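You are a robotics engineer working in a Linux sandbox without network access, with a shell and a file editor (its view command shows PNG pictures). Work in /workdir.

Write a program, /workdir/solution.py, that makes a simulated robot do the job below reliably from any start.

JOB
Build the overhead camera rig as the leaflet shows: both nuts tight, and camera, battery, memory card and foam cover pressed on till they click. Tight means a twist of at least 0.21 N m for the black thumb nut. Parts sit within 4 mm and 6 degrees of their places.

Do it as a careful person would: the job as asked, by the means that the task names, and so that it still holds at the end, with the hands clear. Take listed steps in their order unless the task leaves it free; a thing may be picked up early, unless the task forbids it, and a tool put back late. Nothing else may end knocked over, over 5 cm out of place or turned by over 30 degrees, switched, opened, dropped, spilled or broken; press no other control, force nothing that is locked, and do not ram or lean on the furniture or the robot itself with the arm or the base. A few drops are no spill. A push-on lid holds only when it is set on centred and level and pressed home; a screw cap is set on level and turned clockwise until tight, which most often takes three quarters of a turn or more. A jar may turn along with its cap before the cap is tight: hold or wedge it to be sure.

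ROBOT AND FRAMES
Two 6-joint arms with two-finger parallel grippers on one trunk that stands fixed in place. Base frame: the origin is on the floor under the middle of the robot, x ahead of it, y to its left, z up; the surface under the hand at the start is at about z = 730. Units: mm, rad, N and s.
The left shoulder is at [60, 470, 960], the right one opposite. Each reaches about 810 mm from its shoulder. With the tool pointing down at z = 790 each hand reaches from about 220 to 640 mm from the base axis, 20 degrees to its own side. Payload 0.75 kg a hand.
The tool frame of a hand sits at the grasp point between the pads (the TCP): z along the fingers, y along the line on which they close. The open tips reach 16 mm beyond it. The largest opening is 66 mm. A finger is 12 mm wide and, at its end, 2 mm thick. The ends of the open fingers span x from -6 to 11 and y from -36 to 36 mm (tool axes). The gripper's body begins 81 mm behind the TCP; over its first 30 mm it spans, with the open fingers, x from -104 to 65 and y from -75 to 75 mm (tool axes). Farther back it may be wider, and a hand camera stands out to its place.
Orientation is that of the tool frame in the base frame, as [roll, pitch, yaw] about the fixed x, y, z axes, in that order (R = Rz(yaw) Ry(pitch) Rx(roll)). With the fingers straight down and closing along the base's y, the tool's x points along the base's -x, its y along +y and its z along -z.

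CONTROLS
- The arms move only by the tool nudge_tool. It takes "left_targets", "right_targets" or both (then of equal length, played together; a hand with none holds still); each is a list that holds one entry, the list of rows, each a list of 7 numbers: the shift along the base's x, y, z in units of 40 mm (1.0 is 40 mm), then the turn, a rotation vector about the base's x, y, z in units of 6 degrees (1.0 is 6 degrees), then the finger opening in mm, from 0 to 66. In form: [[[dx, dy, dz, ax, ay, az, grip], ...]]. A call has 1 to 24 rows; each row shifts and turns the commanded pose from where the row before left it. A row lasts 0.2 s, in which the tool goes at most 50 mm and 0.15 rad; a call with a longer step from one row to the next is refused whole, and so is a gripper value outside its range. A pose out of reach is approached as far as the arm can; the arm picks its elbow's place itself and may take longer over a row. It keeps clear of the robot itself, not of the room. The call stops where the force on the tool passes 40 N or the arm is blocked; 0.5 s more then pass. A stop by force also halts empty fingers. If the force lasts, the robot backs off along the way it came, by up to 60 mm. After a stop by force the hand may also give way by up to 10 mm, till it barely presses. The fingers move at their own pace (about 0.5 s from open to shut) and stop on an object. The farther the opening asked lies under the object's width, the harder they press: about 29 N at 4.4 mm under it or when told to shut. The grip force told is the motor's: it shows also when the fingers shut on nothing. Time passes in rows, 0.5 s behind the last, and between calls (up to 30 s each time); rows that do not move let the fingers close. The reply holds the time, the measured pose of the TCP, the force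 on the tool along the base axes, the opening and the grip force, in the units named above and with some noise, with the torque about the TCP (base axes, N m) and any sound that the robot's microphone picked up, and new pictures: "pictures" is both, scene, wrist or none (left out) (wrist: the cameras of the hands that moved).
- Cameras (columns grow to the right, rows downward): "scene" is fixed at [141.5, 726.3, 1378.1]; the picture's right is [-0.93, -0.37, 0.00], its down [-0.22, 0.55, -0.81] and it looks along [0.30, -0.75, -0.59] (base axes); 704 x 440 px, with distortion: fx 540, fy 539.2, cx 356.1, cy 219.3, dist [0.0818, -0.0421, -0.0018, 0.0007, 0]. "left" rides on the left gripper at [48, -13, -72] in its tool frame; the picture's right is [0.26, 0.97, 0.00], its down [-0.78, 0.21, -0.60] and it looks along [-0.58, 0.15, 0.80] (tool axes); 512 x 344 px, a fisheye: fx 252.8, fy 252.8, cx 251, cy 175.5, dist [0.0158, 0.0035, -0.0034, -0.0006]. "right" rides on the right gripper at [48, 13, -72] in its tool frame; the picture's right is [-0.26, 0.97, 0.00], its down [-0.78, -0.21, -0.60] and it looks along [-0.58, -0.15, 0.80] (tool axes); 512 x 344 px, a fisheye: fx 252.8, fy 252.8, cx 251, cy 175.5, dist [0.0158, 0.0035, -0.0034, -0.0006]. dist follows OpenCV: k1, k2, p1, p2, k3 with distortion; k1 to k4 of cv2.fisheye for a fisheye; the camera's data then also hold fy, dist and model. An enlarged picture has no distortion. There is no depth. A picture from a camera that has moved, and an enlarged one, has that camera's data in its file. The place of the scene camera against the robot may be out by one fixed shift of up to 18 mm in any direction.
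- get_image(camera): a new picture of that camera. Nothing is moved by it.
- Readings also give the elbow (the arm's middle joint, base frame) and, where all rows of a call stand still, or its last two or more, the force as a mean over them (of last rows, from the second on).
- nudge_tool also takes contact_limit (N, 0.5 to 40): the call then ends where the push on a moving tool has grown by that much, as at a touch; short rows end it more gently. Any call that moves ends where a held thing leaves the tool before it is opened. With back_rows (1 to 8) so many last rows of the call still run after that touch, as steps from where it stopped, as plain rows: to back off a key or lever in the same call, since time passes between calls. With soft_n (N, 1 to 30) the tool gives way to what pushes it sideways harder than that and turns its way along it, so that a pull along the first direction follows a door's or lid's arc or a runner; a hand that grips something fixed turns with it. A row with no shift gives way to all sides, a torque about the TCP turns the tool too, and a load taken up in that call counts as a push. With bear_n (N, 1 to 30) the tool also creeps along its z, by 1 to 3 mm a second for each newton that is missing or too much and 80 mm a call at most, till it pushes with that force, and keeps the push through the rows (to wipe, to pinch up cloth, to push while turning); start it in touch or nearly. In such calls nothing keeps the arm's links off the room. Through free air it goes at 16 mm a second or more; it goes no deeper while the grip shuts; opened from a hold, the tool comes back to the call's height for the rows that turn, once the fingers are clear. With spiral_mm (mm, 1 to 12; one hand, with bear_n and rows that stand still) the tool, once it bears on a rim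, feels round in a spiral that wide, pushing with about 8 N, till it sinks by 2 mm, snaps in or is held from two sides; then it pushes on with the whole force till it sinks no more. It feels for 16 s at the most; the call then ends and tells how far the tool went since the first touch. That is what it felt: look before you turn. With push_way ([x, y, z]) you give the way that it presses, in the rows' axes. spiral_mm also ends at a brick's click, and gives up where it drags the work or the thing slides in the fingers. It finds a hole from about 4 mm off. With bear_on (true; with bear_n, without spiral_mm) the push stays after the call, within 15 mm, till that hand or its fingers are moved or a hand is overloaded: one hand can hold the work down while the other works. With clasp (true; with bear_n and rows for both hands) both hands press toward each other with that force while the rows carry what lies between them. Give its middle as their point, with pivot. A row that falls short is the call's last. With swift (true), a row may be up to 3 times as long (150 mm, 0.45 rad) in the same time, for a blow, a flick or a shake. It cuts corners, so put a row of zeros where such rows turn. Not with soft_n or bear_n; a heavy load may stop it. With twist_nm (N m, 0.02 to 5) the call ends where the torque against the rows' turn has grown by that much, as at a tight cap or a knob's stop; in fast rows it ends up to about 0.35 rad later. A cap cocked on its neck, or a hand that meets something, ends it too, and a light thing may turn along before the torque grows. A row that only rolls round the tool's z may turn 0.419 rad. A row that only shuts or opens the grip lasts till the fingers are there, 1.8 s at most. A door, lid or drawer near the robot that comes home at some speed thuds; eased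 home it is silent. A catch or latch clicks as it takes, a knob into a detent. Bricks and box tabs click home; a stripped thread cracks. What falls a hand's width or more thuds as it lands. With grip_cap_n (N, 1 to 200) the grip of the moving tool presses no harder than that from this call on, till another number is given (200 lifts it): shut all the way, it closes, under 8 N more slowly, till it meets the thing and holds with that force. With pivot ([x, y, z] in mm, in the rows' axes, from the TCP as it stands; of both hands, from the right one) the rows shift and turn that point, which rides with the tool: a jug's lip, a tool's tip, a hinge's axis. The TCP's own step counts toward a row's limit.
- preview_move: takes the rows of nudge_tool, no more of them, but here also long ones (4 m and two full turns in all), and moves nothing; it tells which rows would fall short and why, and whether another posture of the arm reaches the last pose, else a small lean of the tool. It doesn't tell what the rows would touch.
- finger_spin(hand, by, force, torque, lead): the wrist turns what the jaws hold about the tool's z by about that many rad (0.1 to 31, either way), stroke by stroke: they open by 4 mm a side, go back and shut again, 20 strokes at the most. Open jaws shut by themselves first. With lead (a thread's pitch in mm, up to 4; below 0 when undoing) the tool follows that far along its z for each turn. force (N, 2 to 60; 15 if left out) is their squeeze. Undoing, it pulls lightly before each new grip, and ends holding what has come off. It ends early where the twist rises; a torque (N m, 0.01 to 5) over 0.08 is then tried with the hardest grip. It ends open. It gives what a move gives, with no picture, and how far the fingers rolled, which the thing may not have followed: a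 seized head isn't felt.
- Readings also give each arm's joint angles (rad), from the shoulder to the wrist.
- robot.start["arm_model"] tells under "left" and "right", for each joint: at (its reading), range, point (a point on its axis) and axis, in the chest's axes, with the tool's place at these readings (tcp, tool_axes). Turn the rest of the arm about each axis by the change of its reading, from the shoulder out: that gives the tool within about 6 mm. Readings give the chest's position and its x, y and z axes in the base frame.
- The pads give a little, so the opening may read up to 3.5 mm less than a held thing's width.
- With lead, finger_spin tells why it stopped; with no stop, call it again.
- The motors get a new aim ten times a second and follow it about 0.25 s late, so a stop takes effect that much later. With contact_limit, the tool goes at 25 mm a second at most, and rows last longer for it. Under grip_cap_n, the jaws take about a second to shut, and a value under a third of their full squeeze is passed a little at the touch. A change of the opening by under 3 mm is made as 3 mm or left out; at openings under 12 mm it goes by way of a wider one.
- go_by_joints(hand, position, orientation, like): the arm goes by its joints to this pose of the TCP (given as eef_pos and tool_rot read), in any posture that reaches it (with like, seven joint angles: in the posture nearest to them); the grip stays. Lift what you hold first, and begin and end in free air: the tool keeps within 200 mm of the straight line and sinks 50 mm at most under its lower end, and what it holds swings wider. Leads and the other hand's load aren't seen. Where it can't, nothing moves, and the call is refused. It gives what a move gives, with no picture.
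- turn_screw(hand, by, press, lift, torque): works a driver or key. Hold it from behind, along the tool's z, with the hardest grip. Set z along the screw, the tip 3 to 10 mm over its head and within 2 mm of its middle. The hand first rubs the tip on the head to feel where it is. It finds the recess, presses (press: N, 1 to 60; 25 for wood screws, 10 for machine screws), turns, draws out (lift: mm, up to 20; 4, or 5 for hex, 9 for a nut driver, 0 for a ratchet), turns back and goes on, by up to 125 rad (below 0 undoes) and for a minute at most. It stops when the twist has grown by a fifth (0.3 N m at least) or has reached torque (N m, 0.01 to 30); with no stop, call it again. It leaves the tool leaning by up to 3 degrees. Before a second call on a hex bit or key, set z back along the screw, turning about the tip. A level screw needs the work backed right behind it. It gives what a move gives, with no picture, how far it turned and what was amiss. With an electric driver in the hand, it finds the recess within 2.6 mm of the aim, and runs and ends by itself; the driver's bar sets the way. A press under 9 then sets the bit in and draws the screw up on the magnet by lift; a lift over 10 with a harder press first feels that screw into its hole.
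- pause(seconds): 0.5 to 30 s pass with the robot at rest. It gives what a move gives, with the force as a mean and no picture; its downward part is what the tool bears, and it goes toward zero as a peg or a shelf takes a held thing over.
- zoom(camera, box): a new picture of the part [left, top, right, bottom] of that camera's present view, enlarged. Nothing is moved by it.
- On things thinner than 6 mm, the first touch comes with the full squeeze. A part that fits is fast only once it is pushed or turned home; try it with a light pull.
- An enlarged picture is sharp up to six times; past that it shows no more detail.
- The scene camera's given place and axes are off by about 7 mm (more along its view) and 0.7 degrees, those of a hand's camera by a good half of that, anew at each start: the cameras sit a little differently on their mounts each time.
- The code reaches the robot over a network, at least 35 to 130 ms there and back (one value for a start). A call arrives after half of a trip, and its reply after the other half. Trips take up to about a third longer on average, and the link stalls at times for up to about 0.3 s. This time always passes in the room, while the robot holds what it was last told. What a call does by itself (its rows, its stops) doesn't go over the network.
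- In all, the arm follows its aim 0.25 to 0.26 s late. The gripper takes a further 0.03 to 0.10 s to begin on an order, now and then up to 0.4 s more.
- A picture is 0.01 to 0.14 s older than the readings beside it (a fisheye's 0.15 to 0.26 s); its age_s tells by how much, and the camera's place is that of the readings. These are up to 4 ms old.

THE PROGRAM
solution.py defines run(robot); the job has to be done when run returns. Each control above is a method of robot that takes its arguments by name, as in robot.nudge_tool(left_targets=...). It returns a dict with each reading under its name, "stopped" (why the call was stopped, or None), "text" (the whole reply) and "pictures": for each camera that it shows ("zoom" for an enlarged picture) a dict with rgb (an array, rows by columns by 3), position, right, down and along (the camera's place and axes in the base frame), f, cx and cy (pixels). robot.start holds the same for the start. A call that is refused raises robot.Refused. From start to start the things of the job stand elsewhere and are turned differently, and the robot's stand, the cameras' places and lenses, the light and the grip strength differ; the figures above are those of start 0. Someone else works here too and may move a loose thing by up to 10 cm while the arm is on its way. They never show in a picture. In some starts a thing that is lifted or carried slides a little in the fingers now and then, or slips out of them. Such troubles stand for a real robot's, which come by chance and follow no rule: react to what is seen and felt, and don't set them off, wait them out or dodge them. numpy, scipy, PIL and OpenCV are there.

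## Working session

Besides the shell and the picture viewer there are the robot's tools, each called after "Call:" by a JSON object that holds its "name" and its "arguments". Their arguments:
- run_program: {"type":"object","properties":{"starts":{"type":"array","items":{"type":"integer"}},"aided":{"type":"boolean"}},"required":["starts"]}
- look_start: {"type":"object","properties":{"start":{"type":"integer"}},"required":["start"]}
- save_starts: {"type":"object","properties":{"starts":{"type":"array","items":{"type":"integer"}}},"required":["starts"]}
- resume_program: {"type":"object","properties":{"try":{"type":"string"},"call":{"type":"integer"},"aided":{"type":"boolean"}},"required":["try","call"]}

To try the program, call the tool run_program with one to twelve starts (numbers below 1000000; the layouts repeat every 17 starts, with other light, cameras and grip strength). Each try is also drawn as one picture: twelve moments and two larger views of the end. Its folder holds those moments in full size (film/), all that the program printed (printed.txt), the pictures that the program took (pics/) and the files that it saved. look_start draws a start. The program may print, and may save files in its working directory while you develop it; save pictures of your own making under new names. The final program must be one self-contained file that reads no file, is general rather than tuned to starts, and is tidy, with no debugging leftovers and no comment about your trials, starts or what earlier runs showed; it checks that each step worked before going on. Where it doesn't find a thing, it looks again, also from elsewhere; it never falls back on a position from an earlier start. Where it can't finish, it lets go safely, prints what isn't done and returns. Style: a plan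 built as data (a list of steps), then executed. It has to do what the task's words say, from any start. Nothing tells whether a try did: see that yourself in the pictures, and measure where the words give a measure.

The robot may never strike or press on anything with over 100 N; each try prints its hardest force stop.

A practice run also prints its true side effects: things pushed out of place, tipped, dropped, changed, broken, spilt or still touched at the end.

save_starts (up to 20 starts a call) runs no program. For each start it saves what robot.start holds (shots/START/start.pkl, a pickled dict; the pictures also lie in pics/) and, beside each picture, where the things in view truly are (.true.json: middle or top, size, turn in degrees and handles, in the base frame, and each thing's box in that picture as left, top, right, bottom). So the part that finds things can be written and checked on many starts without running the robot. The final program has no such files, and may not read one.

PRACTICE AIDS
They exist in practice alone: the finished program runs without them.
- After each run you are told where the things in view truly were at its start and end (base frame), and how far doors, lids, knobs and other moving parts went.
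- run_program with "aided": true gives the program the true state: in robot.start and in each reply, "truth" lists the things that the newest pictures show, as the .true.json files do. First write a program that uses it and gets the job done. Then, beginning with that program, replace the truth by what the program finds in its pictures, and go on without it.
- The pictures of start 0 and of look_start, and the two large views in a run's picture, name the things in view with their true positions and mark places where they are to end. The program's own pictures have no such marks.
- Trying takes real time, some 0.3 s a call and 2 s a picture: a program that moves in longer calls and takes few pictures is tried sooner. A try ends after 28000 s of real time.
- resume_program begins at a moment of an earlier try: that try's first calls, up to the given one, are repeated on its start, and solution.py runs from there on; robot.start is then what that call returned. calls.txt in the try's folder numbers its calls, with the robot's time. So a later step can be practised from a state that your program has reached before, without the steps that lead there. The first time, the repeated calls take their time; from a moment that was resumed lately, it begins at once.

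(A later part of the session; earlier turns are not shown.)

Call:
{"name": "run_program", "arguments": {"starts": [100,101,102,103,104,105,106,107,108,109,110,111]}}

```text
start 100: the program ran to its end; ended at 1715 s after 1160 calls; force stops 0; side effects: none; picture: runs/044_start100/film.png
truly, at the start (base frame, mm): rig foot middle [576.0, -67.0, 769.0], turned -95.0 degrees; rig post middle [590.0, 275.0, 854.0], turned -90.0 degrees; spacer sleeve middle [297.0, -28.0, 760.0], turned -108.0 degrees; light panel middle [473.0, 208.0, 767.0], turned 102.0 degrees; diffuser middle [365.0, 297.0, 778.0], turned -90.0 degrees; rig post middle [589.0, 195.0, 854.0], turned -90.0 degrees; spacer sleeve middle [290.0, 86.0, 760.0], turned 15.0 degrees; light panel middle [455.0, 326.0, 767.0], turned 180.0 degrees; diffuser middle [365.0, 247.0, 778.0], turned -90.0 degrees; camera bridge middle [368.0, -54.0, 769.0], turned -90.0 degrees; camera lens middle [402.0, -321.0, 773.0], turned 180.0 degrees; microphone middle [587.0, -295.0, 784.0], turned -90.0 degrees; black thumb nut middle [295.0, -262.0, 750.0], turned 117.0 degrees; black thumb nut middle [297.0, -324.0, 750.0], turned -12.0 degrees; film camera middle [484.0, -427.0, 763.0], turned -54.0 degrees; camera battery middle [586.0, -395.0, 771.0], turned -90.0 degrees
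truly, at the end (base frame, mm): rig foot middle [540.0, -66.0, 769.0], turned -95.0 degrees; rig post middle [554.0, 83.0, 859.0], turned -97.0 degrees; spacer sleeve middle [526.0, -215.0, 815.0], turned 174.0 degrees; light panel middle [528.0, -200.0, 858.0], turned 83.0 degrees; diffuser middle [548.0, 42.0, 869.0], turned -97.0 degrees; rig post middle [527.0, -215.0, 859.0], turned 83.0 degrees; spacer sleeve middle [554.0, 83.0, 815.0], turned 84.0 degrees; light panel middle [552.0, 68.0, 858.0], turned -97.0 degrees; diffuser middle [531.0, -174.0, 869.0], turned 83.0 degrees; camera bridge middle [540.0, -66.0, 955.0], turned -95.0 degrees; camera lens middle [533.0, -66.0, 935.0], turned -96.0 degrees; microphone middle [532.0, -161.0, 988.0], turned -127.0 degrees; black thumb nut middle [554.0, 83.0, 958.0], turned 41.0 degrees; black thumb nut middle [527.0, -215.0, 958.0], turned 151.0 degrees; film camera middle [539.0, -67.0, 981.0], turned -95.0 degrees; camera battery middle [537.0, -95.0, 1001.0], turned -95.0 degrees
trouble: the sleeve is not where it was
trouble: the left arm did not get where it was sent
trouble: the right arm did not get where it was sent
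trouble: the left arm did not get where it was sent

start 101: the program ran to its end; ended at 246 s after 196 calls; force stops 0; side effects: none; picture: runs/044_start101/film.png
truly, at the start (base frame, mm): rig foot middle [564.0, -24.0, 769.0], turned -89.0 degrees; rig post middle [628.0, 307.0, 854.0], turned -89.0 degrees; spacer sleeve middle [326.0, 320.0, 760.0], turned -164.0 degrees; light panel middle [534.0, 220.0, 767.0], turned -179.0 degrees; diffuser middle [403.0, 324.0, 778.0], turned -89.0 degrees; rig post middle [630.0, 227.0, 854.0], turned -89.0 degrees; spacer sleeve middle [336.0, 137.0, 760.0], turned 157.0 degrees; light panel middle [501.0, 377.0, 765.0], turned 143.0 degrees; diffuser middle [404.0, 274.0, 778.0], turned -89.0 degrees; camera bridge middle [414.0, -27.0, 769.0], turned -89.0 degrees; camera lens middle [533.0, -260.0, 773.0], turned -89.0 degrees; microphone middle [639.0, -263.0, 784.0], turned -89.0 degrees; black thumb nut middle [367.0, -457.0, 738.0], turned 13.0 degrees; black thumb nut middle [341.0, -191.0, 750.0], turned -115.0 degrees; film camera middle [526.0, -360.0, 763.0], turned 1.0 degrees; camera battery middle [641.0, -363.0, 771.0], turned -89.0 degrees
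truly, at the end (base frame, mm): rig foot middle [564.0, -24.0, 769.0], turned -89.0 degrees; rig post middle [628.0, 307.0, 854.0], turned -89.0 degrees; spacer sleeve middle [326.0, 320.0, 760.0], turned -164.0 degrees; light panel middle [534.0, 220.0, 767.0], turned -179.0 degrees; diffuser middle [403.0, 324.0, 778.0], turned -89.0 degrees; rig post middle [630.0, 227.0, 854.0], turned -89.0 degrees; spacer sleeve middle [336.0, 137.0, 760.0], turned 157.0 degrees; light panel middle [501.0, 377.0, 765.0], turned 143.0 degrees; diffuser middle [404.0, 274.0, 778.0], turned -89.0 degrees; camera bridge middle [414.0, -27.0, 769.0], turned -89.0 degrees; camera lens middle [533.0, -260.0, 773.0], turned -89.0 degrees; microphone middle [639.0, -263.0, 784.0], turned -89.0 degrees; black thumb nut middle [367.0, -457.0, 738.0], turned 13.0 degrees; black thumb nut middle [341.0, -191.0, 750.0], turned -115.0 degrees; film camera middle [526.0, -360.0, 763.0], turned 1.0 degrees; camera battery middle [641.0, -363.0, 771.0], turned -89.0 degrees
trouble: the foot is not where it was
trouble: the foot is not where it was
trouble: the foot is not where it was
trouble: the foot is not where it was
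trouble: the foot is not where it was
trouble: the foot is not where it was
trouble: the foot is not where it was
trouble: the foot is not where it was
trouble: the foot is not where it was
^^^^^^^^^^^^^^^^^^^^^^^^^^^^^^^^^^^^^^^^^^^^^^^^^^^^^^^^^^^^^^^^^^^^
  File "solution.py", line 2209, in carry_out
    raise Lost('the trouble does not end')
<run_path>.Lost: the trouble does not end

start 102: the program ran to its end; ended at 1666 s after 1017 calls; force stops 0; side effects: none; picture: runs/044_start102/film.png
truly, at the start (base frame, mm): rig foot middle [506.0, -33.0, 769.0], turned 89.0 degrees; rig post middle [574.0, 312.0, 854.0], turned -89.0 degrees; spacer sleeve middle [391.0, 206.0, 760.0], turned -89.0 degrees; light panel middle [458.0, 220.0, 767.0], turned -21.0 degrees; diffuser middle [348.0, 328.0, 778.0], turned -89.0 degrees; rig post middle [575.0, 232.0, 854.0], turned -89.0 degrees; spacer sleeve middle [275.0, 187.0, 760.0], turned 23.0 degrees; light panel middle [457.0, 325.0, 767.0], turned -101.0 degrees; diffuser middle [349.0, 278.0, 778.0], turned -89.0 degrees; camera bridge middle [361.0, -22.0, 769.0], turned -89.0 degrees; camera lens middle [480.0, -255.0, 773.0], turned -89.0 degrees; microphone middle [586.0, -258.0, 784.0], turned -89.0 degrees; black thumb nut middle [309.0, -400.0, 750.0], turned -77.0 degrees; black thumb nut middle [533.0, -407.0, 750.0], turned 0.0 degrees; film camera middle [436.0, -369.0, 763.0], turned -119.0 degrees; camera battery middle [588.0, -358.0, 771.0], turned -89.0 degrees
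truly, at the end (base frame, mm): rig foot middle [506.0, -33.0, 769.0], turned 89.0 degrees; rig post middle [508.0, 117.0, 859.0], turned -1.0 degrees; spacer sleeve middle [508.0, 117.0, 815.0], turned 88.0 degrees; light panel middle [503.0, -166.0, 858.0], turned 89.0 degrees; diffuser middle [506.0, 75.0, 869.0], turned -91.0 degrees; rig post middle [502.0, -182.0, 859.0], turned 179.0 degrees; spacer sleeve middle [503.0, -182.0, 815.0], turned 179.0 degrees; light panel middle [508.0, 101.0, 858.0], turned -91.0 degrees; diffuser middle [504.0, -140.0, 868.0], turned -91.0 degrees; camera bridge middle [505.0, -32.0, 955.0], turned -91.0 degrees; camera lens middle [498.0, -33.0, 935.0], turned -91.0 degrees; microphone middle [503.0, -128.0, 988.0], turned -121.0 degrees; black thumb nut middle [502.0, -181.0, 958.0], turned -143.0 degrees; black thumb nut middle [507.0, 117.0, 958.0], turned -105.0 degrees; film camera middle [504.0, -33.0, 981.0], turned -93.0 degrees; camera battery middle [503.0, -61.0, 1001.0], turned -91.0 degrees
trouble: the left nut does not get tight
trouble: the left arm did not get where it was sent

start 103: the program ran to its end; ended at 283 s after 176 calls; force stops 0; side effects: none; picture: runs/044_start103/film.png
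truly, at the start (base frame, mm): rig foot middle [513.0, -7.0, 769.0], turned -90.0 degrees; rig post middle [581.0, 324.0, 854.0], turned -90.0 degrees; spacer sleeve middle [275.0, 248.0, 760.0], turned -64.0 degrees; light panel middle [482.0, 221.0, 767.0], turned 120.0 degrees; diffuser middle [356.0, 343.0, 778.0], turned -90.0 degrees; rig post middle [582.0, 244.0, 854.0], turned -90.0 degrees; spacer sleeve middle [285.0, 128.0, 760.0], turned -30.0 degrees; light panel middle [485.0, 328.0, 767.0], turned -180.0 degrees; diffuser middle [356.0, 293.0, 778.0], turned -90.0 degrees; camera bridge middle [363.0, -7.0, 769.0], turned -90.0 degrees; camera lens middle [479.0, -242.0, 773.0], turned -90.0 degrees; microphone middle [585.0, -246.0, 784.0], turned -90.0 degrees; black thumb nut middle [369.0, -415.0, 738.0], turned 131.0 degrees; black thumb nut middle [342.0, -266.0, 750.0], turned 8.0 degrees; film camera middle [470.0, -342.0, 763.0], turned 0.0 degrees; camera battery middle [585.0, -346.0, 771.0], turned -90.0 degrees
truly, at the end (base frame, mm): rig foot middle [488.0, -24.0, 769.0], turned -92.0 degrees; rig post middle [359.0, 199.0, 752.0], turned 130.0 degrees; spacer sleeve middle [275.0, 248.0, 760.0], turned -64.0 degrees; light panel middle [482.0, 221.0, 767.0], turned 120.0 degrees; diffuser middle [355.0, 344.0, 778.0], turned -91.0 degrees; rig post middle [582.0, 244.0, 854.0], turned -90.0 degrees; spacer sleeve middle [284.0, 129.0, 760.0], turned -28.0 degrees; light panel middle [485.0, 328.0, 767.0], turned -180.0 degrees; diffuser middle [354.0, 294.0, 778.0], turned -90.0 degrees; camera bridge middle [363.0, -8.0, 769.0], turned -90.0 degrees; camera lens middle [479.0, -242.0, 773.0], turned -90.0 degrees; microphone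 middle [585.0, -246.0, 784.0], turned -90.0 degrees; black thumb nut middle [369.0, -415.0, 738.0], turned 131.0 degrees; black thumb nut middle [342.0, -266.0, 750.0], turned 8.0 degrees; film camera middle [470.0, -342.0, 763.0], turned 0.0 degrees; camera battery middle [585.0, -346.0, 771.0], turned -90.0 degrees
trouble: the post does not show in the fingers
trouble: the post does not show in the fingers
trouble: the post has moved in the fingers
trouble: the post has moved in the fingers
in mount
    self.find(thing)
    ~~~~~~~~~^^^^^^^
  File "solution.py", line 1472, in find
    raise Lost('the %s is nowhere to be seen' % thing.name)
<run_path>.Lost: the post is nowhere to be seen

start 104: the program ran to its end; ended at 520 s after 424 calls; force stops 0; side effects: og lamp0 is still touched; picture: runs/044_start104/film.png
truly, at the start (base frame, mm): rig foot middle [610.0, -53.0, 769.0], turned -89.0 degrees; rig post middle [674.0, 278.0, 854.0], turned -89.0 degrees; spacer sleeve middle [384.0, 225.0, 760.0], turned -48.0 degrees; light panel middle [580.0, 191.0, 767.0], turned -179.0 degrees; diffuser middle [449.0, 295.0, 778.0], turned -89.0 degrees; rig post middle [675.0, 198.0, 854.0], turned -89.0 degrees; spacer sleeve middle [391.0, 26.0, 760.0], turned 0.0 degrees; light panel middle [549.0, 295.0, 767.0], turned -159.0 degrees; diffuser middle [449.0, 245.0, 778.0], turned -89.0 degrees; camera bridge middle [460.0, -56.0, 769.0], turned -89.0 degrees; camera lens middle [584.0, -276.0, 773.0], turned 84.0 degrees; microphone middle [684.0, -292.0, 784.0], turned -89.0 degrees; black thumb nut middle [493.0, -280.0, 750.0], turned -89.0 degrees; black thumb nut middle [418.0, -297.0, 750.0], turned 170.0 degrees; film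 camera middle [540.0, -425.0, 763.0], turned -108.0 degrees; camera battery middle [685.0, -392.0, 771.0], turned -89.0 degrees
truly, at the end (base frame, mm): rig foot middle [573.0, -52.0, 769.0], turned -89.0 degrees; rig post middle [571.0, 98.0, 859.0], turned -89.0 degrees; spacer sleeve middle [571.0, 98.0, 815.0], turned 1.0 degrees; light panel middle [576.0, -193.0, 995.0], turned 91.0 degrees; diffuser middle [449.0, 295.0, 778.0], turned -89.0 degrees; rig post middle [575.0, -201.0, 859.0], turned -179.0 degrees; spacer sleeve middle [575.0, -202.0, 815.0], turned 91.0 degrees; light panel middle [572.0, 82.0, 858.0], turned -89.0 degrees; diffuser middle [449.0, 245.0, 778.0], turned -89.0 degrees; camera bridge middle [460.0, -56.0, 769.0], turned -89.0 degrees; camera lens middle [584.0, -276.0, 773.0], turned 84.0 degrees; microphone middle [684.0, -292.0, 784.0], turned -89.0 degrees; black thumb nut middle [493.0, -280.0, 750.0], turned -89.0 degrees; black thumb nut middle [418.0, -297.0, 750.0], turned 170.0 degrees; film camera middle [540.0, -425.0, 763.0], turned -108.0 degrees; camera battery middle [685.0, -392.0, 771.0], turned -89.0 degrees
trouble: the left arm did not get where it was sent
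trouble: the fingers do not get round the light panel
trouble: the light panel does not show in the fingers
trouble: the light panel has moved in the fingers
trouble: the light panel is not as it was thought to be
trouble: the light panel does not show in the fingers
trouble: the light panel does not show in the fingers
trouble: the light panel has moved in the fingers
trouble: the light panel does not show in the fingers
trouble: the light panel is not as it was thought to be
trouble: the light panel is not as it was thought to be
trouble: the light panel is not as it was thought to be
trouble: the light panel is not as it was thought to be
trouble: the light panel is not as it was thought to be
^^^^^^^^^^^^^^^^^^^^^^^^^^^^^^^^^^^^^^^^^^^^^^^^^^^^^^^^^^^^^^^^^^^^
  File "solution.py", line 2209, in carry_out
    raise Lost('the trouble does not end')
<run_path>.Lost: the trouble does not end

start 105: the program ran to its end; ended at 1357 s after 869 calls; force stops 0; side effects: none; picture: runs/044_start105/film.png
truly, at the start (base frame, mm): rig foot middle [518.0, -70.0, 769.0], turned -90.0 degrees; rig post middle [588.0, 260.0, 854.0], turned -90.0 degrees; spacer sleeve middle [284.0, -42.0, 760.0], turned 157.0 degrees; light panel middle [483.0, 164.0, 767.0], turned 142.0 degrees; diffuser middle [363.0, 281.0, 778.0], turned -90.0 degrees; rig post middle [588.0, 180.0, 854.0], turned -90.0 degrees; spacer sleeve middle [290.0, -98.0, 760.0], turned 158.0 degrees; light panel middle [487.0, 282.0, 767.0], turned -76.0 degrees; diffuser middle [363.0, 231.0, 778.0], turned -90.0 degrees; camera bridge middle [368.0, -70.0, 769.0], turned -90.0 degrees; camera lens middle [482.0, -305.0, 773.0], turned -90.0 degrees; microphone middle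 [588.0, -310.0, 784.0], turned -90.0 degrees; black thumb nut middle [297.0, -174.0, 750.0], turned 136.0 degrees; black thumb nut middle [296.0, -320.0, 750.0], turned 163.0 degrees; film camera middle [480.0, -451.0, 763.0], turned 111.0 degrees; camera battery middle [588.0, -410.0, 771.0], turned -90.0 degrees
truly, at the end (base frame, mm): rig foot middle [518.0, -70.0, 769.0], turned -90.0 degrees; rig post middle [517.0, 80.0, 859.0], turned -91.0 degrees; spacer sleeve middle [518.0, 80.0, 815.0], turned 179.0 degrees; light panel middle [517.0, -204.0, 858.0], turned 89.0 degrees; diffuser middle [517.0, 38.0, 869.0], turned -91.0 degrees; rig post middle [517.0, -220.0, 859.0], turned 179.0 degrees; spacer sleeve middle [517.0, -220.0, 815.0], turned -1.0 degrees; light panel middle [517.0, 64.0, 858.0], turned -91.0 degrees; diffuser middle [518.0, -178.0, 869.0], turned -91.0 degrees; camera bridge middle [517.0, -70.0, 955.0], turned -90.0 degrees; camera lens middle [510.0, -71.0, 935.0], turned -90.0 degrees; microphone middle [517.0, -165.0, 988.0], turned -137.0 degrees; black thumb nut middle [517.0, 79.0, 958.0], turned -168.0 degrees; black thumb nut middle [517.0, -220.0, 958.0], turned -11.0 degrees; film camera middle [516.0, -71.0, 981.0], turned -90.0 degrees; camera battery middle [516.0, -99.0, 1001.0], turned -89.0 degrees
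trouble: the sleeve is not where it was

start 106: the program ran to its end; ended at 161 s after 106 calls; force stops 0; side effects: none; picture: runs/044_start106/film.png
truly, at the start (base frame, mm): rig foot middle [568.0, -20.0, 769.0], turned -90.0 degrees; rig post middle [638.0, 310.0, 854.0], turned -90.0 degrees; spacer sleeve middle [330.0, 258.0, 760.0], turned -61.0 degrees; light panel middle [517.0, 223.0, 767.0], turned 64.0 degrees; diffuser middle [413.0, 331.0, 778.0], turned -90.0 degrees; rig post middle [638.0, 230.0, 854.0], turned -90.0 degrees; spacer sleeve middle [347.0, 192.0, 760.0], turned -135.0 degrees; light panel middle [542.0, 315.0, 767.0], turned -180.0 degrees; diffuser middle [413.0, 281.0, 778.0], turned -90.0 degrees; camera bridge middle [418.0, -20.0, 769.0], turned -90.0 degrees; camera lens middle [519.0, -246.0, 773.0], turned 2.0 degrees; microphone middle [638.0, -260.0, 784.0], turned -90.0 degrees; black thumb nut middle [367.0, -291.0, 750.0], turned 165.0 degrees; black thumb nut middle [441.0, -396.0, 750.0], turned 151.0 degrees; film camera middle [543.0, -430.0, 760.0], turned 113.0 degrees; camera battery middle [638.0, -360.0, 771.0], turned -90.0 degrees
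truly, at the end (base frame, mm): rig foot middle [568.0, -20.0, 769.0], turned -90.0 degrees; rig post middle [638.0, 310.0, 854.0], turned -90.0 degrees; spacer sleeve middle [330.0, 258.0, 760.0], turned -61.0 degrees; light panel middle [517.0, 223.0, 767.0], turned 64.0 degrees; diffuser middle [413.0, 331.0, 778.0], turned -90.0 degrees; rig post middle [638.0, 230.0, 854.0], turned -90.0 degrees; spacer sleeve middle [347.0, 192.0, 760.0], turned -135.0 degrees; light panel middle [542.0, 315.0, 767.0], turned -180.0 degrees; diffuser middle [413.0, 281.0, 778.0], turned -90.0 degrees; camera bridge middle [418.0, -20.0, 769.0], turned -90.0 degrees; camera lens middle [519.0, -246.0, 773.0], turned 2.0 degrees; microphone middle [638.0, -260.0, 784.0], turned -90.0 degrees; black thumb nut middle [367.0, -291.0, 750.0], turned 165.0 degrees; black thumb nut middle [441.0, -396.0, 750.0], turned 151.0 degrees; film camera middle [543.0, -430.0, 760.0], turned 113.0 degrees; camera battery middle [638.0, -360.0, 771.0], turned -90.0 degrees
y
    self.find(thing)
    ~~~~~~~~~^^^^^^^
  File "solution.py", line 1472, in find
    raise Lost('the %s is nowhere to be seen' % thing.name)
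<run_path>.Lost: the light panel is nowhere to be seen

start 107: the program ran to its end; ended at 175 s after 105 calls; force stops 0; side effects: none; picture: runs/044_start107/film.png
truly, at the start (base frame, mm): rig foot middle [518.0, -70.0, 769.0], turned -90.0 degrees; rig post middle [588.0, 260.0, 854.0], turned -90.0 degrees; spacer sleeve middle [297.0, -56.0, 760.0], turned -105.0 degrees; light panel middle [492.0, 175.0, 767.0], turned 180.0 degrees; diffuser middle [363.0, 281.0, 778.0], turned -90.0 degrees; rig post middle [588.0, 180.0, 854.0], turned -90.0 degrees; spacer sleeve middle [300.0, 180.0, 760.0], turned 47.0 degrees; light panel middle [492.0, 265.0, 767.0], turned 180.0 degrees; diffuser middle [363.0, 231.0, 778.0], turned -90.0 degrees; camera bridge middle [368.0, -70.0, 769.0], turned -90.0 degrees; camera lens middle [482.0, -305.0, 773.0], turned -90.0 degrees; microphone middle [588.0, -310.0, 784.0], turned -90.0 degrees; black thumb nut middle [298.0, -337.0, 750.0], turned -113.0 degrees; black thumb nut middle [289.0, -188.0, 750.0], turned -103.0 degrees; film camera middle [457.0, -458.0, 763.0], turned 171.0 degrees; camera battery middle [588.0, -410.0, 771.0], turned -90.0 degrees
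truly, at the end (base frame, mm): rig foot middle [518.0, -70.0, 769.0], turned -90.0 degrees; rig post middle [588.0, 260.0, 854.0], turned -90.0 degrees; spacer sleeve middle [297.0, -56.0, 760.0], turned -105.0 degrees; light panel middle [492.0, 175.0, 767.0], turned 180.0 degrees; diffuser middle [363.0, 281.0, 778.0], turned -90.0 degrees; rig post middle [588.0, 180.0, 854.0], turned -90.0 degrees; spacer sleeve middle [300.0, 180.0, 760.0], turned 47.0 degrees; light panel middle [492.0, 265.0, 767.0], turned 180.0 degrees; diffuser middle [363.0, 231.0, 778.0], turned -90.0 degrees; camera bridge middle [368.0, -70.0, 769.0], turned -90.0 degrees; camera lens middle [482.0, -305.0, 773.0], turned -90.0 degrees; microphone middle [588.0, -310.0, 784.0], turned -90.0 degrees; black thumb nut middle [289.0, -188.0, 750.0], turned -103.0 degrees; film camera middle [457.0, -458.0, 763.0], turned 171.0 degrees; camera battery middle [588.0, -410.0, 771.0], turned -90.0 degrees; memory card middle [588.0, -360.0, 767.0], turned -90.0 degrees
y
    self.find(thing)
    ~~~~~~~~~^^^^^^^
  File "solution.py", line 1472, in find
    raise Lost('the %s is nowhere to be seen' % thing.name)
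<run_path>.Lost: the light panel is nowhere to be seen

start 108: the program ran to its end; ended at 1376 s after 827 calls; force stops 0; side effects: none; picture: runs/044_start108/film.png
truly, at the start (base frame, mm): rig foot middle [518.0, -20.0, 769.0], turned -90.0 degrees; rig post middle [588.0, 310.0, 854.0], turned -90.0 degrees; spacer sleeve middle [318.0, 392.0, 754.0], turned -133.0 degrees; light panel middle [502.0, 205.0, 767.0], turned -173.0 degrees; diffuser middle [363.0, 331.0, 778.0], turned -90.0 degrees; rig post middle [588.0, 230.0, 854.0], turned -90.0 degrees; spacer sleeve middle [294.0, -23.0, 760.0], turned -150.0 degrees; light panel middle [423.0, 404.0, 761.0], turned -90.0 degrees; diffuser middle [363.0, 281.0, 778.0], turned -90.0 degrees; camera bridge middle [368.0, -20.0, 769.0], turned -90.0 degrees; camera lens middle [491.0, -254.0, 773.0], turned -94.0 degrees; microphone middle [588.0, -260.0, 784.0], turned -90.0 degrees; black thumb nut middle [289.0, -271.0, 750.0], turned -12.0 degrees; black thumb nut middle [399.0, -258.0, 750.0], turned 170.0 degrees; film camera middle [473.0, -355.0, 763.0], turned 0.0 degrees; camera battery middle [588.0, -360.0, 771.0], turned -90.0 degrees
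truly, at the end (base frame, mm): rig foot middle [500.0, -32.0, 769.0], turned -93.0 degrees; rig post middle [506.0, 119.0, 864.0], turned -94.0 degrees; spacer sleeve middle [506.0, 118.0, 815.0], turned -94.0 degrees; light panel middle [493.0, -166.0, 858.0], turned 88.0 degrees; diffuser middle [503.0, 77.0, 869.0], turned -94.0 degrees; rig post middle [492.0, -182.0, 867.0], turned 177.0 degrees; spacer sleeve middle [492.0, -182.0, 815.0], turned -2.0 degrees; light panel middle [505.0, 103.0, 858.0], turned -94.0 degrees; diffuser middle [493.0, -140.0, 869.0], turned -92.0 degrees; camera bridge middle [498.0, -31.0, 961.0], turned -93.0 degrees; camera lens middle [491.0, -255.0, 773.0], turned -94.0 degrees; microphone middle [588.0, -260.0, 784.0], turned -90.0 degrees; black thumb nut middle [491.0, -181.0, 966.0], turned 116.0 degrees; black thumb nut middle [505.0, 120.0, 963.0], turned 160.0 degrees; film camera middle [473.0, -355.0, 763.0], turned 0.0 degrees; camera battery middle [588.0, -360.0, 771.0], turned -90.0 degrees
trouble: the fingers did not shut on the right nut
trouble: the fingers did not shut on the right nut
trouble: the fingers do not get round the nut
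trouble: the fingers did not shut on the right nut
 in mount
    self.find(thing)
    ~~~~~~~~~^^^^^^^
  File "solution.py", line 1472, in find
    raise Lost('the %s is nowhere to be seen' % thing.name)
<run_path>.Lost: the nut is nowhere to be seen

start 109: the program ran to its end; ended at 1438 s after 898 calls; force stops 0; side effects: none; picture: runs/044_start109/film.png
truly, at the start (base frame, mm): rig foot middle [518.0, -70.0, 769.0], turned -90.0 degrees; rig post middle [588.0, 260.0, 854.0], turned -90.0 degrees; spacer sleeve middle [298.0, -37.0, 760.0], turned -108.0 degrees; light panel middle [452.0, 192.0, 767.0], turned -102.0 degrees; diffuser middle [363.0, 281.0, 778.0], turned -90.0 degrees; rig post middle [588.0, 180.0, 854.0], turned -90.0 degrees; spacer sleeve middle [291.0, 56.0, 760.0], turned -171.0 degrees; light panel middle [472.0, 270.0, 767.0], turned -180.0 degrees; diffuser middle [363.0, 231.0, 778.0], turned -90.0 degrees; camera bridge middle [368.0, -70.0, 769.0], turned -90.0 degrees; camera lens middle [482.0, -305.0, 773.0], turned -90.0 degrees; microphone middle [588.0, -310.0, 784.0], turned -90.0 degrees; black thumb nut middle [288.0, -252.0, 750.0], turned 155.0 degrees; black thumb nut middle [353.0, -446.0, 750.0], turned -5.0 degrees; film camera middle [465.0, -461.0, 763.0], turned -55.0 degrees; camera battery middle [588.0, -410.0, 771.0], turned -90.0 degrees
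truly, at the end (base frame, mm): rig foot middle [518.0, -69.0, 769.0], turned -90.0 degrees; rig post middle [518.0, 80.0, 859.0], turned -91.0 degrees; spacer sleeve middle [518.0, -219.0, 815.0], turned -90.0 degrees; light panel middle [518.0, -203.0, 858.0], turned 90.0 degrees; diffuser middle [517.0, 39.0, 869.0], turned -91.0 degrees; rig post middle [518.0, -219.0, 859.0], turned -180.0 degrees; spacer sleeve middle [518.0, 81.0, 815.0], turned 179.0 degrees; light panel middle [517.0, 65.0, 858.0], turned -91.0 degrees; diffuser middle [519.0, -177.0, 868.0], turned 90.0 degrees; camera bridge middle [518.0, -69.0, 955.0], turned -90.0 degrees; camera lens middle [512.0, -69.0, 935.0], turned -90.0 degrees; microphone middle [518.0, -164.0, 988.0], turned -137.0 degrees; black thumb nut middle [517.0, 80.0, 958.0], turned -22.0 degrees; black thumb nut middle [518.0, -218.0, 958.0], turned -131.0 degrees; film camera middle [518.0, -69.0, 981.0], turned -90.0 degrees; camera battery middle [518.0, -97.0, 1001.0], turned -90.0 degrees
trouble: the left post is not as it was thought to be
trouble: the left arm did not get where it was sent

start 110: the program ran to its end; ended at 1577 s after 1048 calls; force stops 1, the hardest at 50 N; side effects: none; picture: runs/044_start110/film.png
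truly, at the start (base frame, mm): rig foot middle [568.0, -20.0, 769.0], turned -90.0 degrees; rig post middle [638.0, 310.0, 854.0], turned -90.0 degrees; spacer sleeve middle [412.0, 212.0, 760.0], turned 26.0 degrees; light panel middle [542.0, 225.0, 767.0], turned -180.0 degrees; diffuser middle [413.0, 331.0, 778.0], turned -90.0 degrees; rig post middle [638.0, 230.0, 854.0], turned -90.0 degrees; spacer sleeve middle [343.0, 27.0, 760.0], turned 100.0 degrees; light panel middle [542.0, 315.0, 767.0], turned -180.0 degrees; diffuser middle [413.0, 281.0, 778.0], turned -90.0 degrees; camera bridge middle [418.0, -20.0, 769.0], turned -90.0 degrees; camera lens middle [532.0, -255.0, 773.0], turned -90.0 degrees; microphone middle [638.0, -260.0, 784.0], turned -90.0 degrees; black thumb nut middle [502.0, -427.0, 738.0], turned 18.0 degrees; black thumb nut middle [385.0, -284.0, 750.0], turned -139.0 degrees; film camera middle [523.0, -355.0, 763.0], turned 0.0 degrees; camera battery middle [638.0, -360.0, 771.0], turned -90.0 degrees
truly, at the end (base frame, mm): rig foot middle [534.0, -27.0, 769.0], turned -91.0 degrees; rig post middle [537.0, 123.0, 859.0], turned -92.0 degrees; spacer sleeve middle [537.0, 123.0, 815.0], turned -92.0 degrees; light panel middle [531.0, -160.0, 858.0], turned 88.0 degrees; diffuser middle [536.0, 82.0, 869.0], turned -92.0 degrees; rig post middle [531.0, -176.0, 859.0], turned 88.0 degrees; spacer sleeve middle [530.0, -177.0, 815.0], turned -2.0 degrees; light panel middle [536.0, 107.0, 858.0], turned -92.0 degrees; diffuser middle [532.0, -135.0, 869.0], turned 88.0 degrees; camera bridge middle [534.0, -27.0, 955.0], turned -91.0 degrees; camera lens middle [527.0, -28.0, 935.0], turned -91.0 degrees; microphone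 middle [532.0, -122.0, 988.0], turned -106.0 degrees; black thumb nut middle [531.0, -176.0, 958.0], turned -18.0 degrees; black thumb nut middle [537.0, 123.0, 958.0], turned -36.0 degrees; film camera middle [533.0, -28.0, 981.0], turned -92.0 degrees; camera battery middle [532.0, -56.0, 1001.0], turned -92.0 degrees
trouble: stopped in row 22 (right hand): the force on the tool passed its limit at 50 N (the readings are from after the stop); the commanded pose is now the measured one
trouble: the left arm did not get where it was sent

start 111: the program ran to its end; ended at 1092 s after 943 calls; force stops 0; side effects: none; picture: runs/044_start111/film.png
truly, at the start (base frame, mm): rig foot middle [568.0, -20.0, 769.0], turned -90.0 degrees; rig post middle [638.0, 310.0, 854.0], turned -90.0 degrees; spacer sleeve middle [347.0, 330.0, 760.0], turned -163.0 degrees; light panel middle [542.0, 225.0, 767.0], turned 180.0 degrees; diffuser middle [413.0, 331.0, 778.0], turned -90.0 degrees; rig post middle [638.0, 230.0, 854.0], turned -90.0 degrees; spacer sleeve middle [349.0, 227.0, 760.0], turned 72.0 degrees; light panel middle [503.0, 324.0, 767.0], turned 90.0 degrees; diffuser middle [413.0, 281.0, 778.0], turned -90.0 degrees; camera bridge middle [418.0, -20.0, 769.0], turned -90.0 degrees; camera lens middle [532.0, -255.0, 773.0], turned -90.0 degrees; microphone middle [638.0, -260.0, 784.0], turned -90.0 degrees; black thumb nut middle [444.0, -330.0, 750.0], turned -3.0 degrees; black thumb nut middle [340.0, -182.0, 750.0], turned 140.0 degrees; film camera middle [546.0, -392.0, 763.0], turned -73.0 degrees; camera battery middle [638.0, -360.0, 771.0], turned -90.0 degrees
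truly, at the end (base frame, mm): rig foot middle [540.0, -32.0, 769.0], turned -92.0 degrees; rig post middle [545.0, 117.0, 859.0], turned -92.0 degrees; spacer sleeve middle [545.0, 118.0, 815.0], turned -92.0 degrees; light panel middle [536.0, -165.0, 858.0], turned 88.0 degrees; diffuser middle [544.0, 75.0, 868.0], turned -92.0 degrees; rig post middle [535.0, -181.0, 859.0], turned 178.0 degrees; spacer sleeve middle [535.0, -182.0, 815.0], turned -2.0 degrees; light panel middle [545.0, 101.0, 858.0], turned -92.0 degrees; diffuser middle [392.0, -288.0, 766.0], turned 0.0 degrees; camera bridge middle [418.0, -20.0, 769.0], turned -90.0 degrees; camera lens middle [532.0, -255.0, 773.0], turned -90.0 degrees; microphone middle [638.0, -260.0, 784.0], turned -90.0 degrees; black thumb nut middle [444.0, -330.0, 750.0], turned -3.0 degrees; black thumb nut middle [340.0, -182.0, 750.0], turned 140.0 degrees; film camera middle [546.0, -392.0, 763.0], turned -73.0 degrees; memory card middle [638.0, -310.0, 767.0], turned -90.0 degrees
trouble: the left arm did not get where it was sent
trouble: the light panel is not as it was thought to be
trouble: the light panel does not show in the fingers
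trouble: the light panel does not show in the fingers
trouble: the light panel does not show in the fingers
trouble: the light panel has moved in the fingers
trouble: the light panel has moved in the fingers
trouble: the light panel has moved in the fingers
trouble: the light panel has moved in the fingers
trouble: the diffuser does not go in
trouble: the diffuser does not go in
trouble: the diffuser does not go in
trouble: the diffuser does not go in
ount
    self.find(thing)
    ~~~~~~~~~^^^^^^^
  File "solution.py", line 1472, in find
    raise Lost('the %s is nowhere to be seen' % thing.name)
<run_path>.Lost: the diffuser is nowhere to be seen
```

```bash
cd /workdir
for s in 106 107; do echo == $s; grep -h 'judge light\|scan' runs/044_start$s/log.txt | cut -c1-150 | head -24; done
```

```text
== 106
   5.5 #9   scan left missing ['camera', 'light panel', 'light panel', 'lens', 'sleeve', 'sleeve', 'foam cover', 'nut', 'nut']
  10.8 #12   scan right missing ['camera', 'light panel', 'light panel', 'lens', 'sleeve', 'sleeve', 'foam cover', 'nut', 'nut']
  15.8 #14   scan left missing ['camera', 'light panel', 'light panel', 'lens', 'sleeve', 'sleeve', 'foam cover', 'nut', 'nut']
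  19.4 #16   scan right missing ['camera', 'light panel', 'light panel', 'lens', 'sleeve', 'sleeve', 'foam cover', 'nut', 'nut']
  23.7 #19     judge light panel wide 0.63/0.70 0.48/0.59 0.44/0.54 [524. 224. 767.]
  23.7 #20     judge light panel close 0.59/0.62 [524. 224. 767.]
  23.7 #20     judge light panel wide 0.53/0.61 0.48/0.59 0.44/0.54 [ 540. -418.  761.]
  23.7 #24   scan left missing ['camera', 'light panel', 'sleeve', 'foam cover', 'nut', 'nut']
  31.2 #26   scan right missing ['camera', 'light panel', 'sleeve', 'foam cover', 'nut', 'nut']
  35.3 #29   scan left missing ['camera', 'light panel', 'foam cover', 'nut', 'nut']
  39.7 #34   scan right missing ['camera', 'light panel']
  43.5 #36     judge light panel wide 0.55/0.57 0.34/0.40 0.31/0.36 [549. 317. 767.]
  43.5 #37     judge light panel close 0.51/0.55 [549. 317. 767.]
  43.5 #37   scan left missing ['camera', 'light panel']
  47.5 #40   scan right missing ['light panel']
  51.0 #42   scan left missing ['light panel']
  55.0 #44     judge light panel wide 0.63/0.63 0.36/0.38 0.31/0.39 [548. 317. 767.]
  55.0 #45     judge light panel close 0.46/0.52 [547. 317. 767.]
  55.0 #45   scan left missing ['light panel']
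  59.4 #47   scan right missing ['light panel']
  61.4 #49   scan right missing ['light panel']
  65.7 #51   scan left missing ['light panel']
  69.5 #53     judge light panel wide 0.56/0.61 0.34/0.46 0.31/0.44 [548. 318. 767.]
  69.5 #54     judge light panel close 0.48/0.55 [549. 318. 767.]
== 107
   5.8 #9   scan left missing ['foot', 'camera', 'light panel', 'light panel', 'lens', 'sleeve', 'sleeve', 'foam cover', 'nut', 'nut']
  10.5 #13   scan right missing ['camera', 'light panel', 'light panel', 'lens', 'sleeve', 'sleeve', 'foam cover', 'nut', 'nut']
  16.9 #15   scan left missing ['camera', 'light panel', 'light panel', 'lens', 'sleeve', 'sleeve', 'foam cover', 'nut', 'nut']
  20.8 #17   scan right missing ['camera', 'light panel', 'light panel', 'lens', 'sleeve', 'sleeve', 'foam cover', 'nut', 'nut']
  25.9 #21   scan left missing ['camera', 'light panel', 'light panel', 'lens', 'sleeve', 'sleeve', 'foam cover', 'nut', 'nut']
  32.4 #28   scan right missing ['light panel', 'light panel', 'lens', 'sleeve', 'sleeve']
  40.2 #30     judge light panel wide 0.35/0.38 0.32/0.36 0.28/0.37 [456. 169. 767.]
  40.2 #31   scan left missing ['light panel', 'light panel', 'lens', 'sleeve', 'sleeve']
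  45.4 #35   scan right missing ['light panel', 'light panel', 'sleeve', 'sleeve']
  50.5 #37     judge light panel wide 0.41/0.46 [466. 177. 767.]
  50.5 #37   scan left missing ['light panel', 'light panel', 'sleeve', 'sleeve']
  53.5 #39   scan right missing ['light panel', 'light panel', 'sleeve', 'sleeve']
  56.1 #42   scan left missing ['light panel', 'light panel', 'sleeve', 'sleeve']
  58.8 #44     judge light panel wide 0.37/0.44 0.36/0.42 0.27/0.37 [473. 268. 767.]
  58.8 #44   scan left missing ['light panel', 'light panel', 'sleeve', 'sleeve']
  61.2 #47   scan right missing ['light panel', 'light panel', 'sleeve']
  64.0 #49   scan right missing ['light panel', 'light panel', 'sleeve']
  67.0 #51     judge light panel wide 0.36/0.44 0.30/0.41 0.25/0.38 [441. 268. 767.]
  67.0 #52   scan left missing ['light panel', 'light panel', 'sleeve']
  70.4 #54     judge light panel wide 0.44/0.48 0.33/0.39 0.24/0.39 [476. 179. 768.]
  70.4 #54   scan left missing ['light panel', 'light panel', 'sleeve']
  74.9 #56   scan right missing ['light panel', 'light panel', 'sleeve']
  79.3 #58   scan right missing ['light panel', 'light panel', 'sleeve']
  82.5 #60     judge light panel wide 0.56/0.62 0.34/0.47 0.27/0.38 [477. 169. 767.]
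```

```bash
cd /workdir && cat x/ov.py; ./py x/ov.py 044_start106 3 0.7 37 45 54; cp v/m1.png v/a.png;  ./py x/ov.py 044_start107 3 0.7 37 54 60;  ./py -c "
import cv2,numpy as np
cv2.imwrite('v/m1.png',np.vstack([cv2.imread('v/a.png'),cv2.imread('v/m1.png')]))"
```

```text
"""ov.py run cols scale call call ... : overlays montage"""
from dev import *
run=glob.glob('runs/%s_*'%sys.argv[1].zfill(3) if '_' not in sys.argv[1] else 'runs/'+sys.argv[1])[0]
ims=[]
for c in sys.argv[4:]:
    f=glob.glob(run+'/o/%04d*'%int(c))
    if f: im=cv2.imread(f[0]); cv2.putText(im,f[0].split('/')[-1][:5],(4,18),0,.6,(0,255,255),2); ims.append(im)
grid(ims,int(sys.argv[2]),scale=float(sys.argv[3]))
```

View /workdir/v/m1.png

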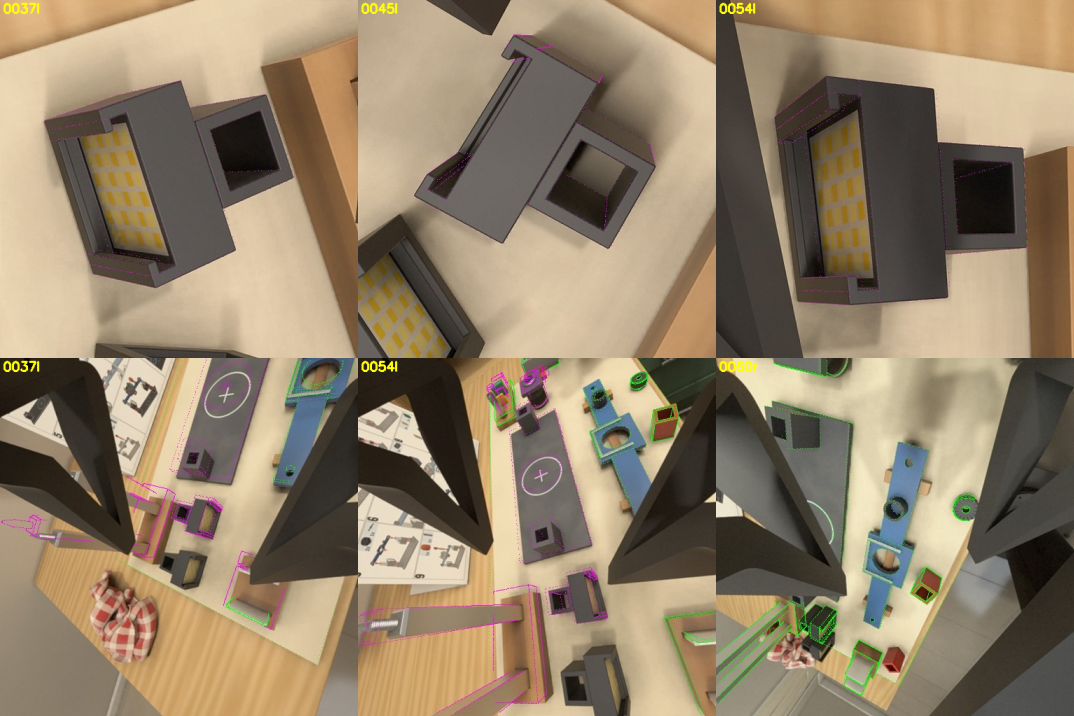

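```bash
cd /workdir && for s in 107 101; do echo == $s; grep -v drive runs/044_start$s/log.txt | cut -c1-110 | head -11; ls runs/044_start$s/o | head -9 | tr '\n' ' '; done; ./py x/ov.py 044_start107 4 0.52 6 9 11 15; cp v/m1.png v/a.png;  ./py x/ov.py 044_start101 4 0.52 $(ls runs/044_start101/o | head -12 | cut -c1-4 | tr '\n' ' ');  ./py -c "
import cv2,numpy as np
cv2.imwrite('v/m1.png',np.vstack([cv2.imread('v/a.png'),cv2.imread('v/m1.png')]))"
```

```text
== 107
   0.0 #0 STEP 0 survey cpu 1
   3.0 #5     anchor left [340.1, 92.3, 991.5] [0.2, 0.2, -0.2] [-0.04, 0.03, -0.01]
   5.8 #7     judge bridge wide 0.62/0.68 0.52/0.58 0.19/0.41 [346. -96. 802.]
   5.8 #8     judge bridge close 0.58/0.63 0.47/0.52 [347. -94. 803.]
   5.8 #8     judge foot wide 0.59/0.58 0.59/0.58 0.10/0.35 [ 500. -100.  769.]
   5.8 #9     judge foot close 0.51/0.50 0.51/0.50 [501. -99. 769.]
   5.8 #9   scan left missing ['foot', 'camera', 'light panel', 'light panel', 'lens', 'sleeve', 'sleeve', 'fo
   5.8 #10     anchor right [319.9, -149.7, 1029.5] [0.8, -0.4, -1.1] [0.01, 0.04, -0.03]
  10.5 #12     judge foot wide 0.87/0.84 0.86/0.83 0.18/0.35 [508. -82. 765.]
  10.5 #13     judge foot close 0.95/0.92 0.94/0.91 [508. -82. 765.]
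  10.5 #13   scan right missing ['camera', 'light panel', 'light panel', 'lens', 'sleeve', 'sleeve', 'foam cov
0007l.jpg 0008l.jpg 0009l.jpg 0012r.jpg 0013r.jpg 0015l.jpg 0017r.jpg 0019l.jpg 0020l.jpg == 101
   0.0 #0 STEP 0 survey cpu 1
   3.0 #5     anchor left [325.8, 134.6, 1026.9] [-0.4, 1.8, -1.7] [-0.05, -0.07, -0.01]
   5.8 #7     judge bridge wide 0.81/0.81 0.66/0.67 0.64/0.65 [419. -21. 766.]
   5.8 #8     judge bridge close 0.81/0.80 0.78/0.77 0.65/0.64 [419. -20. 765.]
   5.8 #8     judge foot wide 0.87/0.82 0.86/0.81 0.25/0.47 [568. -18. 770.]
   5.8 #9     judge foot close 0.93/0.88 0.93/0.87 [567. -17. 770.]
   5.8 #9   scan left missing ['camera', 'light panel', 'light panel', 'lens', 'sleeve', 'sleeve', 'foam cover
   5.8 #10     anchor right [376.9, -179.2, 1004.5] [-1.3, -1.3, -1.1] [0.13, -0.07, 0.02]
  10.6 #12   scan right missing ['camera', 'light panel', 'light panel', 'lens', 'sleeve', 'sleeve', 'foam cov
  15.7 #14   scan left missing ['camera', 'light panel', 'light panel', 'lens', 'sleeve', 'sleeve', 'foam cove
  21.4 #16   scan right missing ['camera', 'light panel', 'light panel', 'lens', 'sleeve', 'sleeve', 'foam cov
0007l.jpg 0008l.jpg 0009l.jpg 0012r.jpg 0014l.jpg 0016r.jpg 0018l.jpg 0019l.jpg 0020l.jpg 
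```

View /workdir/v/m1.png

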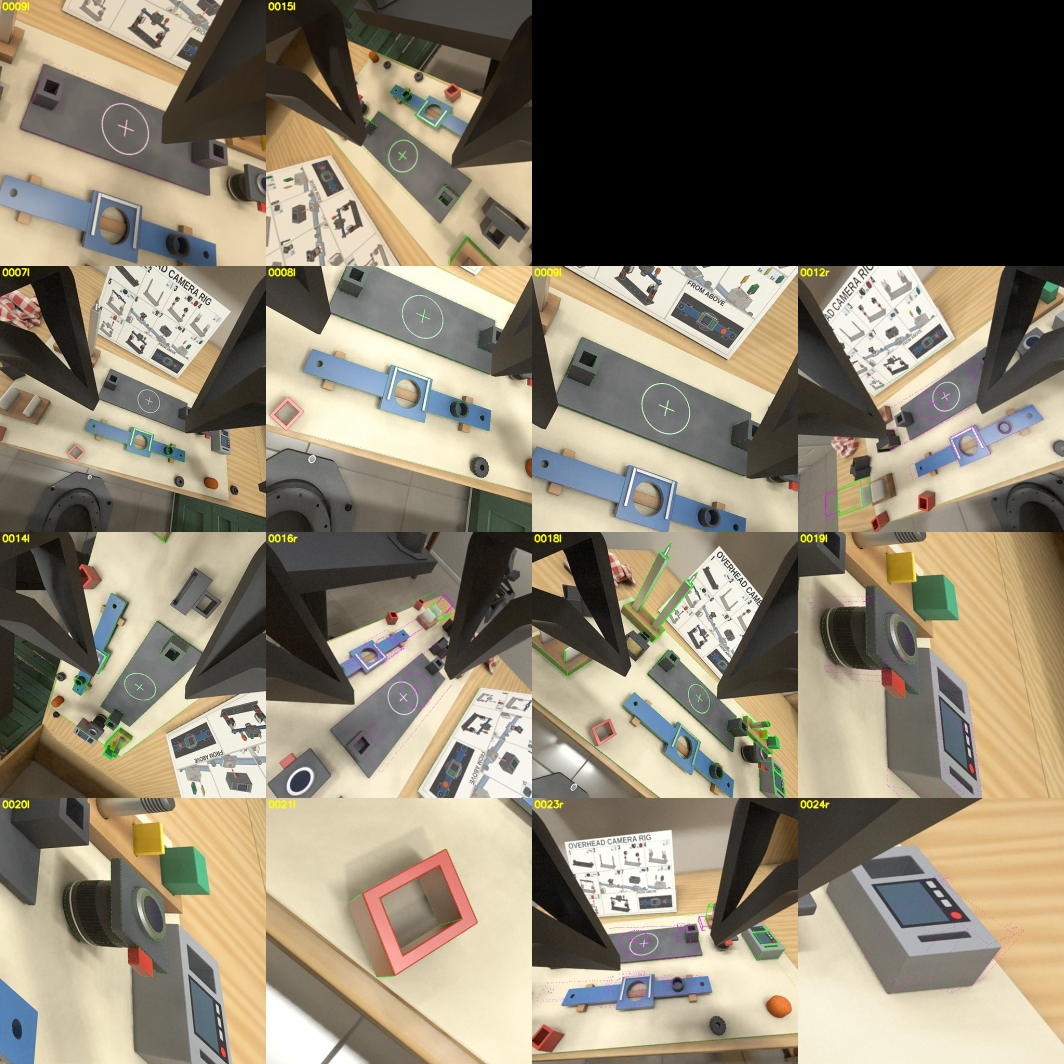

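```bash
cd /workdir && ls runs/044_start107/pics | head -8; cat runs/044_start107/pics/$(ls runs/044_start107/pics | grep json | sed -n 4p) | head -c 600; echo; head -12 runs/044_start107/calls.txt | cut -c1-150; sed -n 20,45p x/rp.py
```

```text
000_left.json
000_left.png
000_right.json
000_right.png
000_scene.json
000_scene.png
002_zoom.json
002_zoom.png
{"position": [292.7, 78.1, 1064.3], "right": [-0.2525, 0.9675, 0.0154], "down": [0.7829, 0.195, 0.5908], "along": [0.5685, 0.1612, -0.8066], "f": 333.5, "cx": 240.2, "cy": 254.7, "age_s": 0.237}
1 1.4 s nudge_tool
2 1.6 s zoom
3 3.0 s nudge_tool
4 3.1 s zoom
5 4.0 s go_by_joints
6 5.8 s nudge_tool
7 5.8 s zoom
8 6.8 s zoom
9 7.6 s zoom
10 8.5 s go_by_joints
11 10.5 s nudge_tool
12 10.6 s zoom
            A=np.array([[z,0,255.5-z*mid[0]],[0,z,255.5-z*mid[1]]])
            v['rgb']=cv2.warpAffine(v['rgb'],A,(512,512),flags=cv2.INTER_CUBIC,borderMode=cv2.BORDER_REPLICATE); v['f']*=z; v['cx'],v['cy']=A@(v['cx'],v['cy'],1)
            return {'pictures':{'zoom':v}}
    rb=Rb(); rb.start=start
    w=(cls or Finder)(rb); n=0
    for name,k,r in L:
        if name!='zoom': w.take(r); continue
        h=w.left if k['camera']=='left' else w.right; rb.next=r; rb.fresh=True; n+=1
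        if n<=2: w.check_mount(h); continue
        yield w,h,w.snap(h)
def true_pose(t):
    k=G[KINDS[t['name']]]; yaw=t['yaw']+(0 if t['name'] in('light panel','diffuser') else 90)
    T=pose(t['centre'])@turn('z',yaw)
    c=k.shape.centre.copy()
    return k,T@pose(-c)
```

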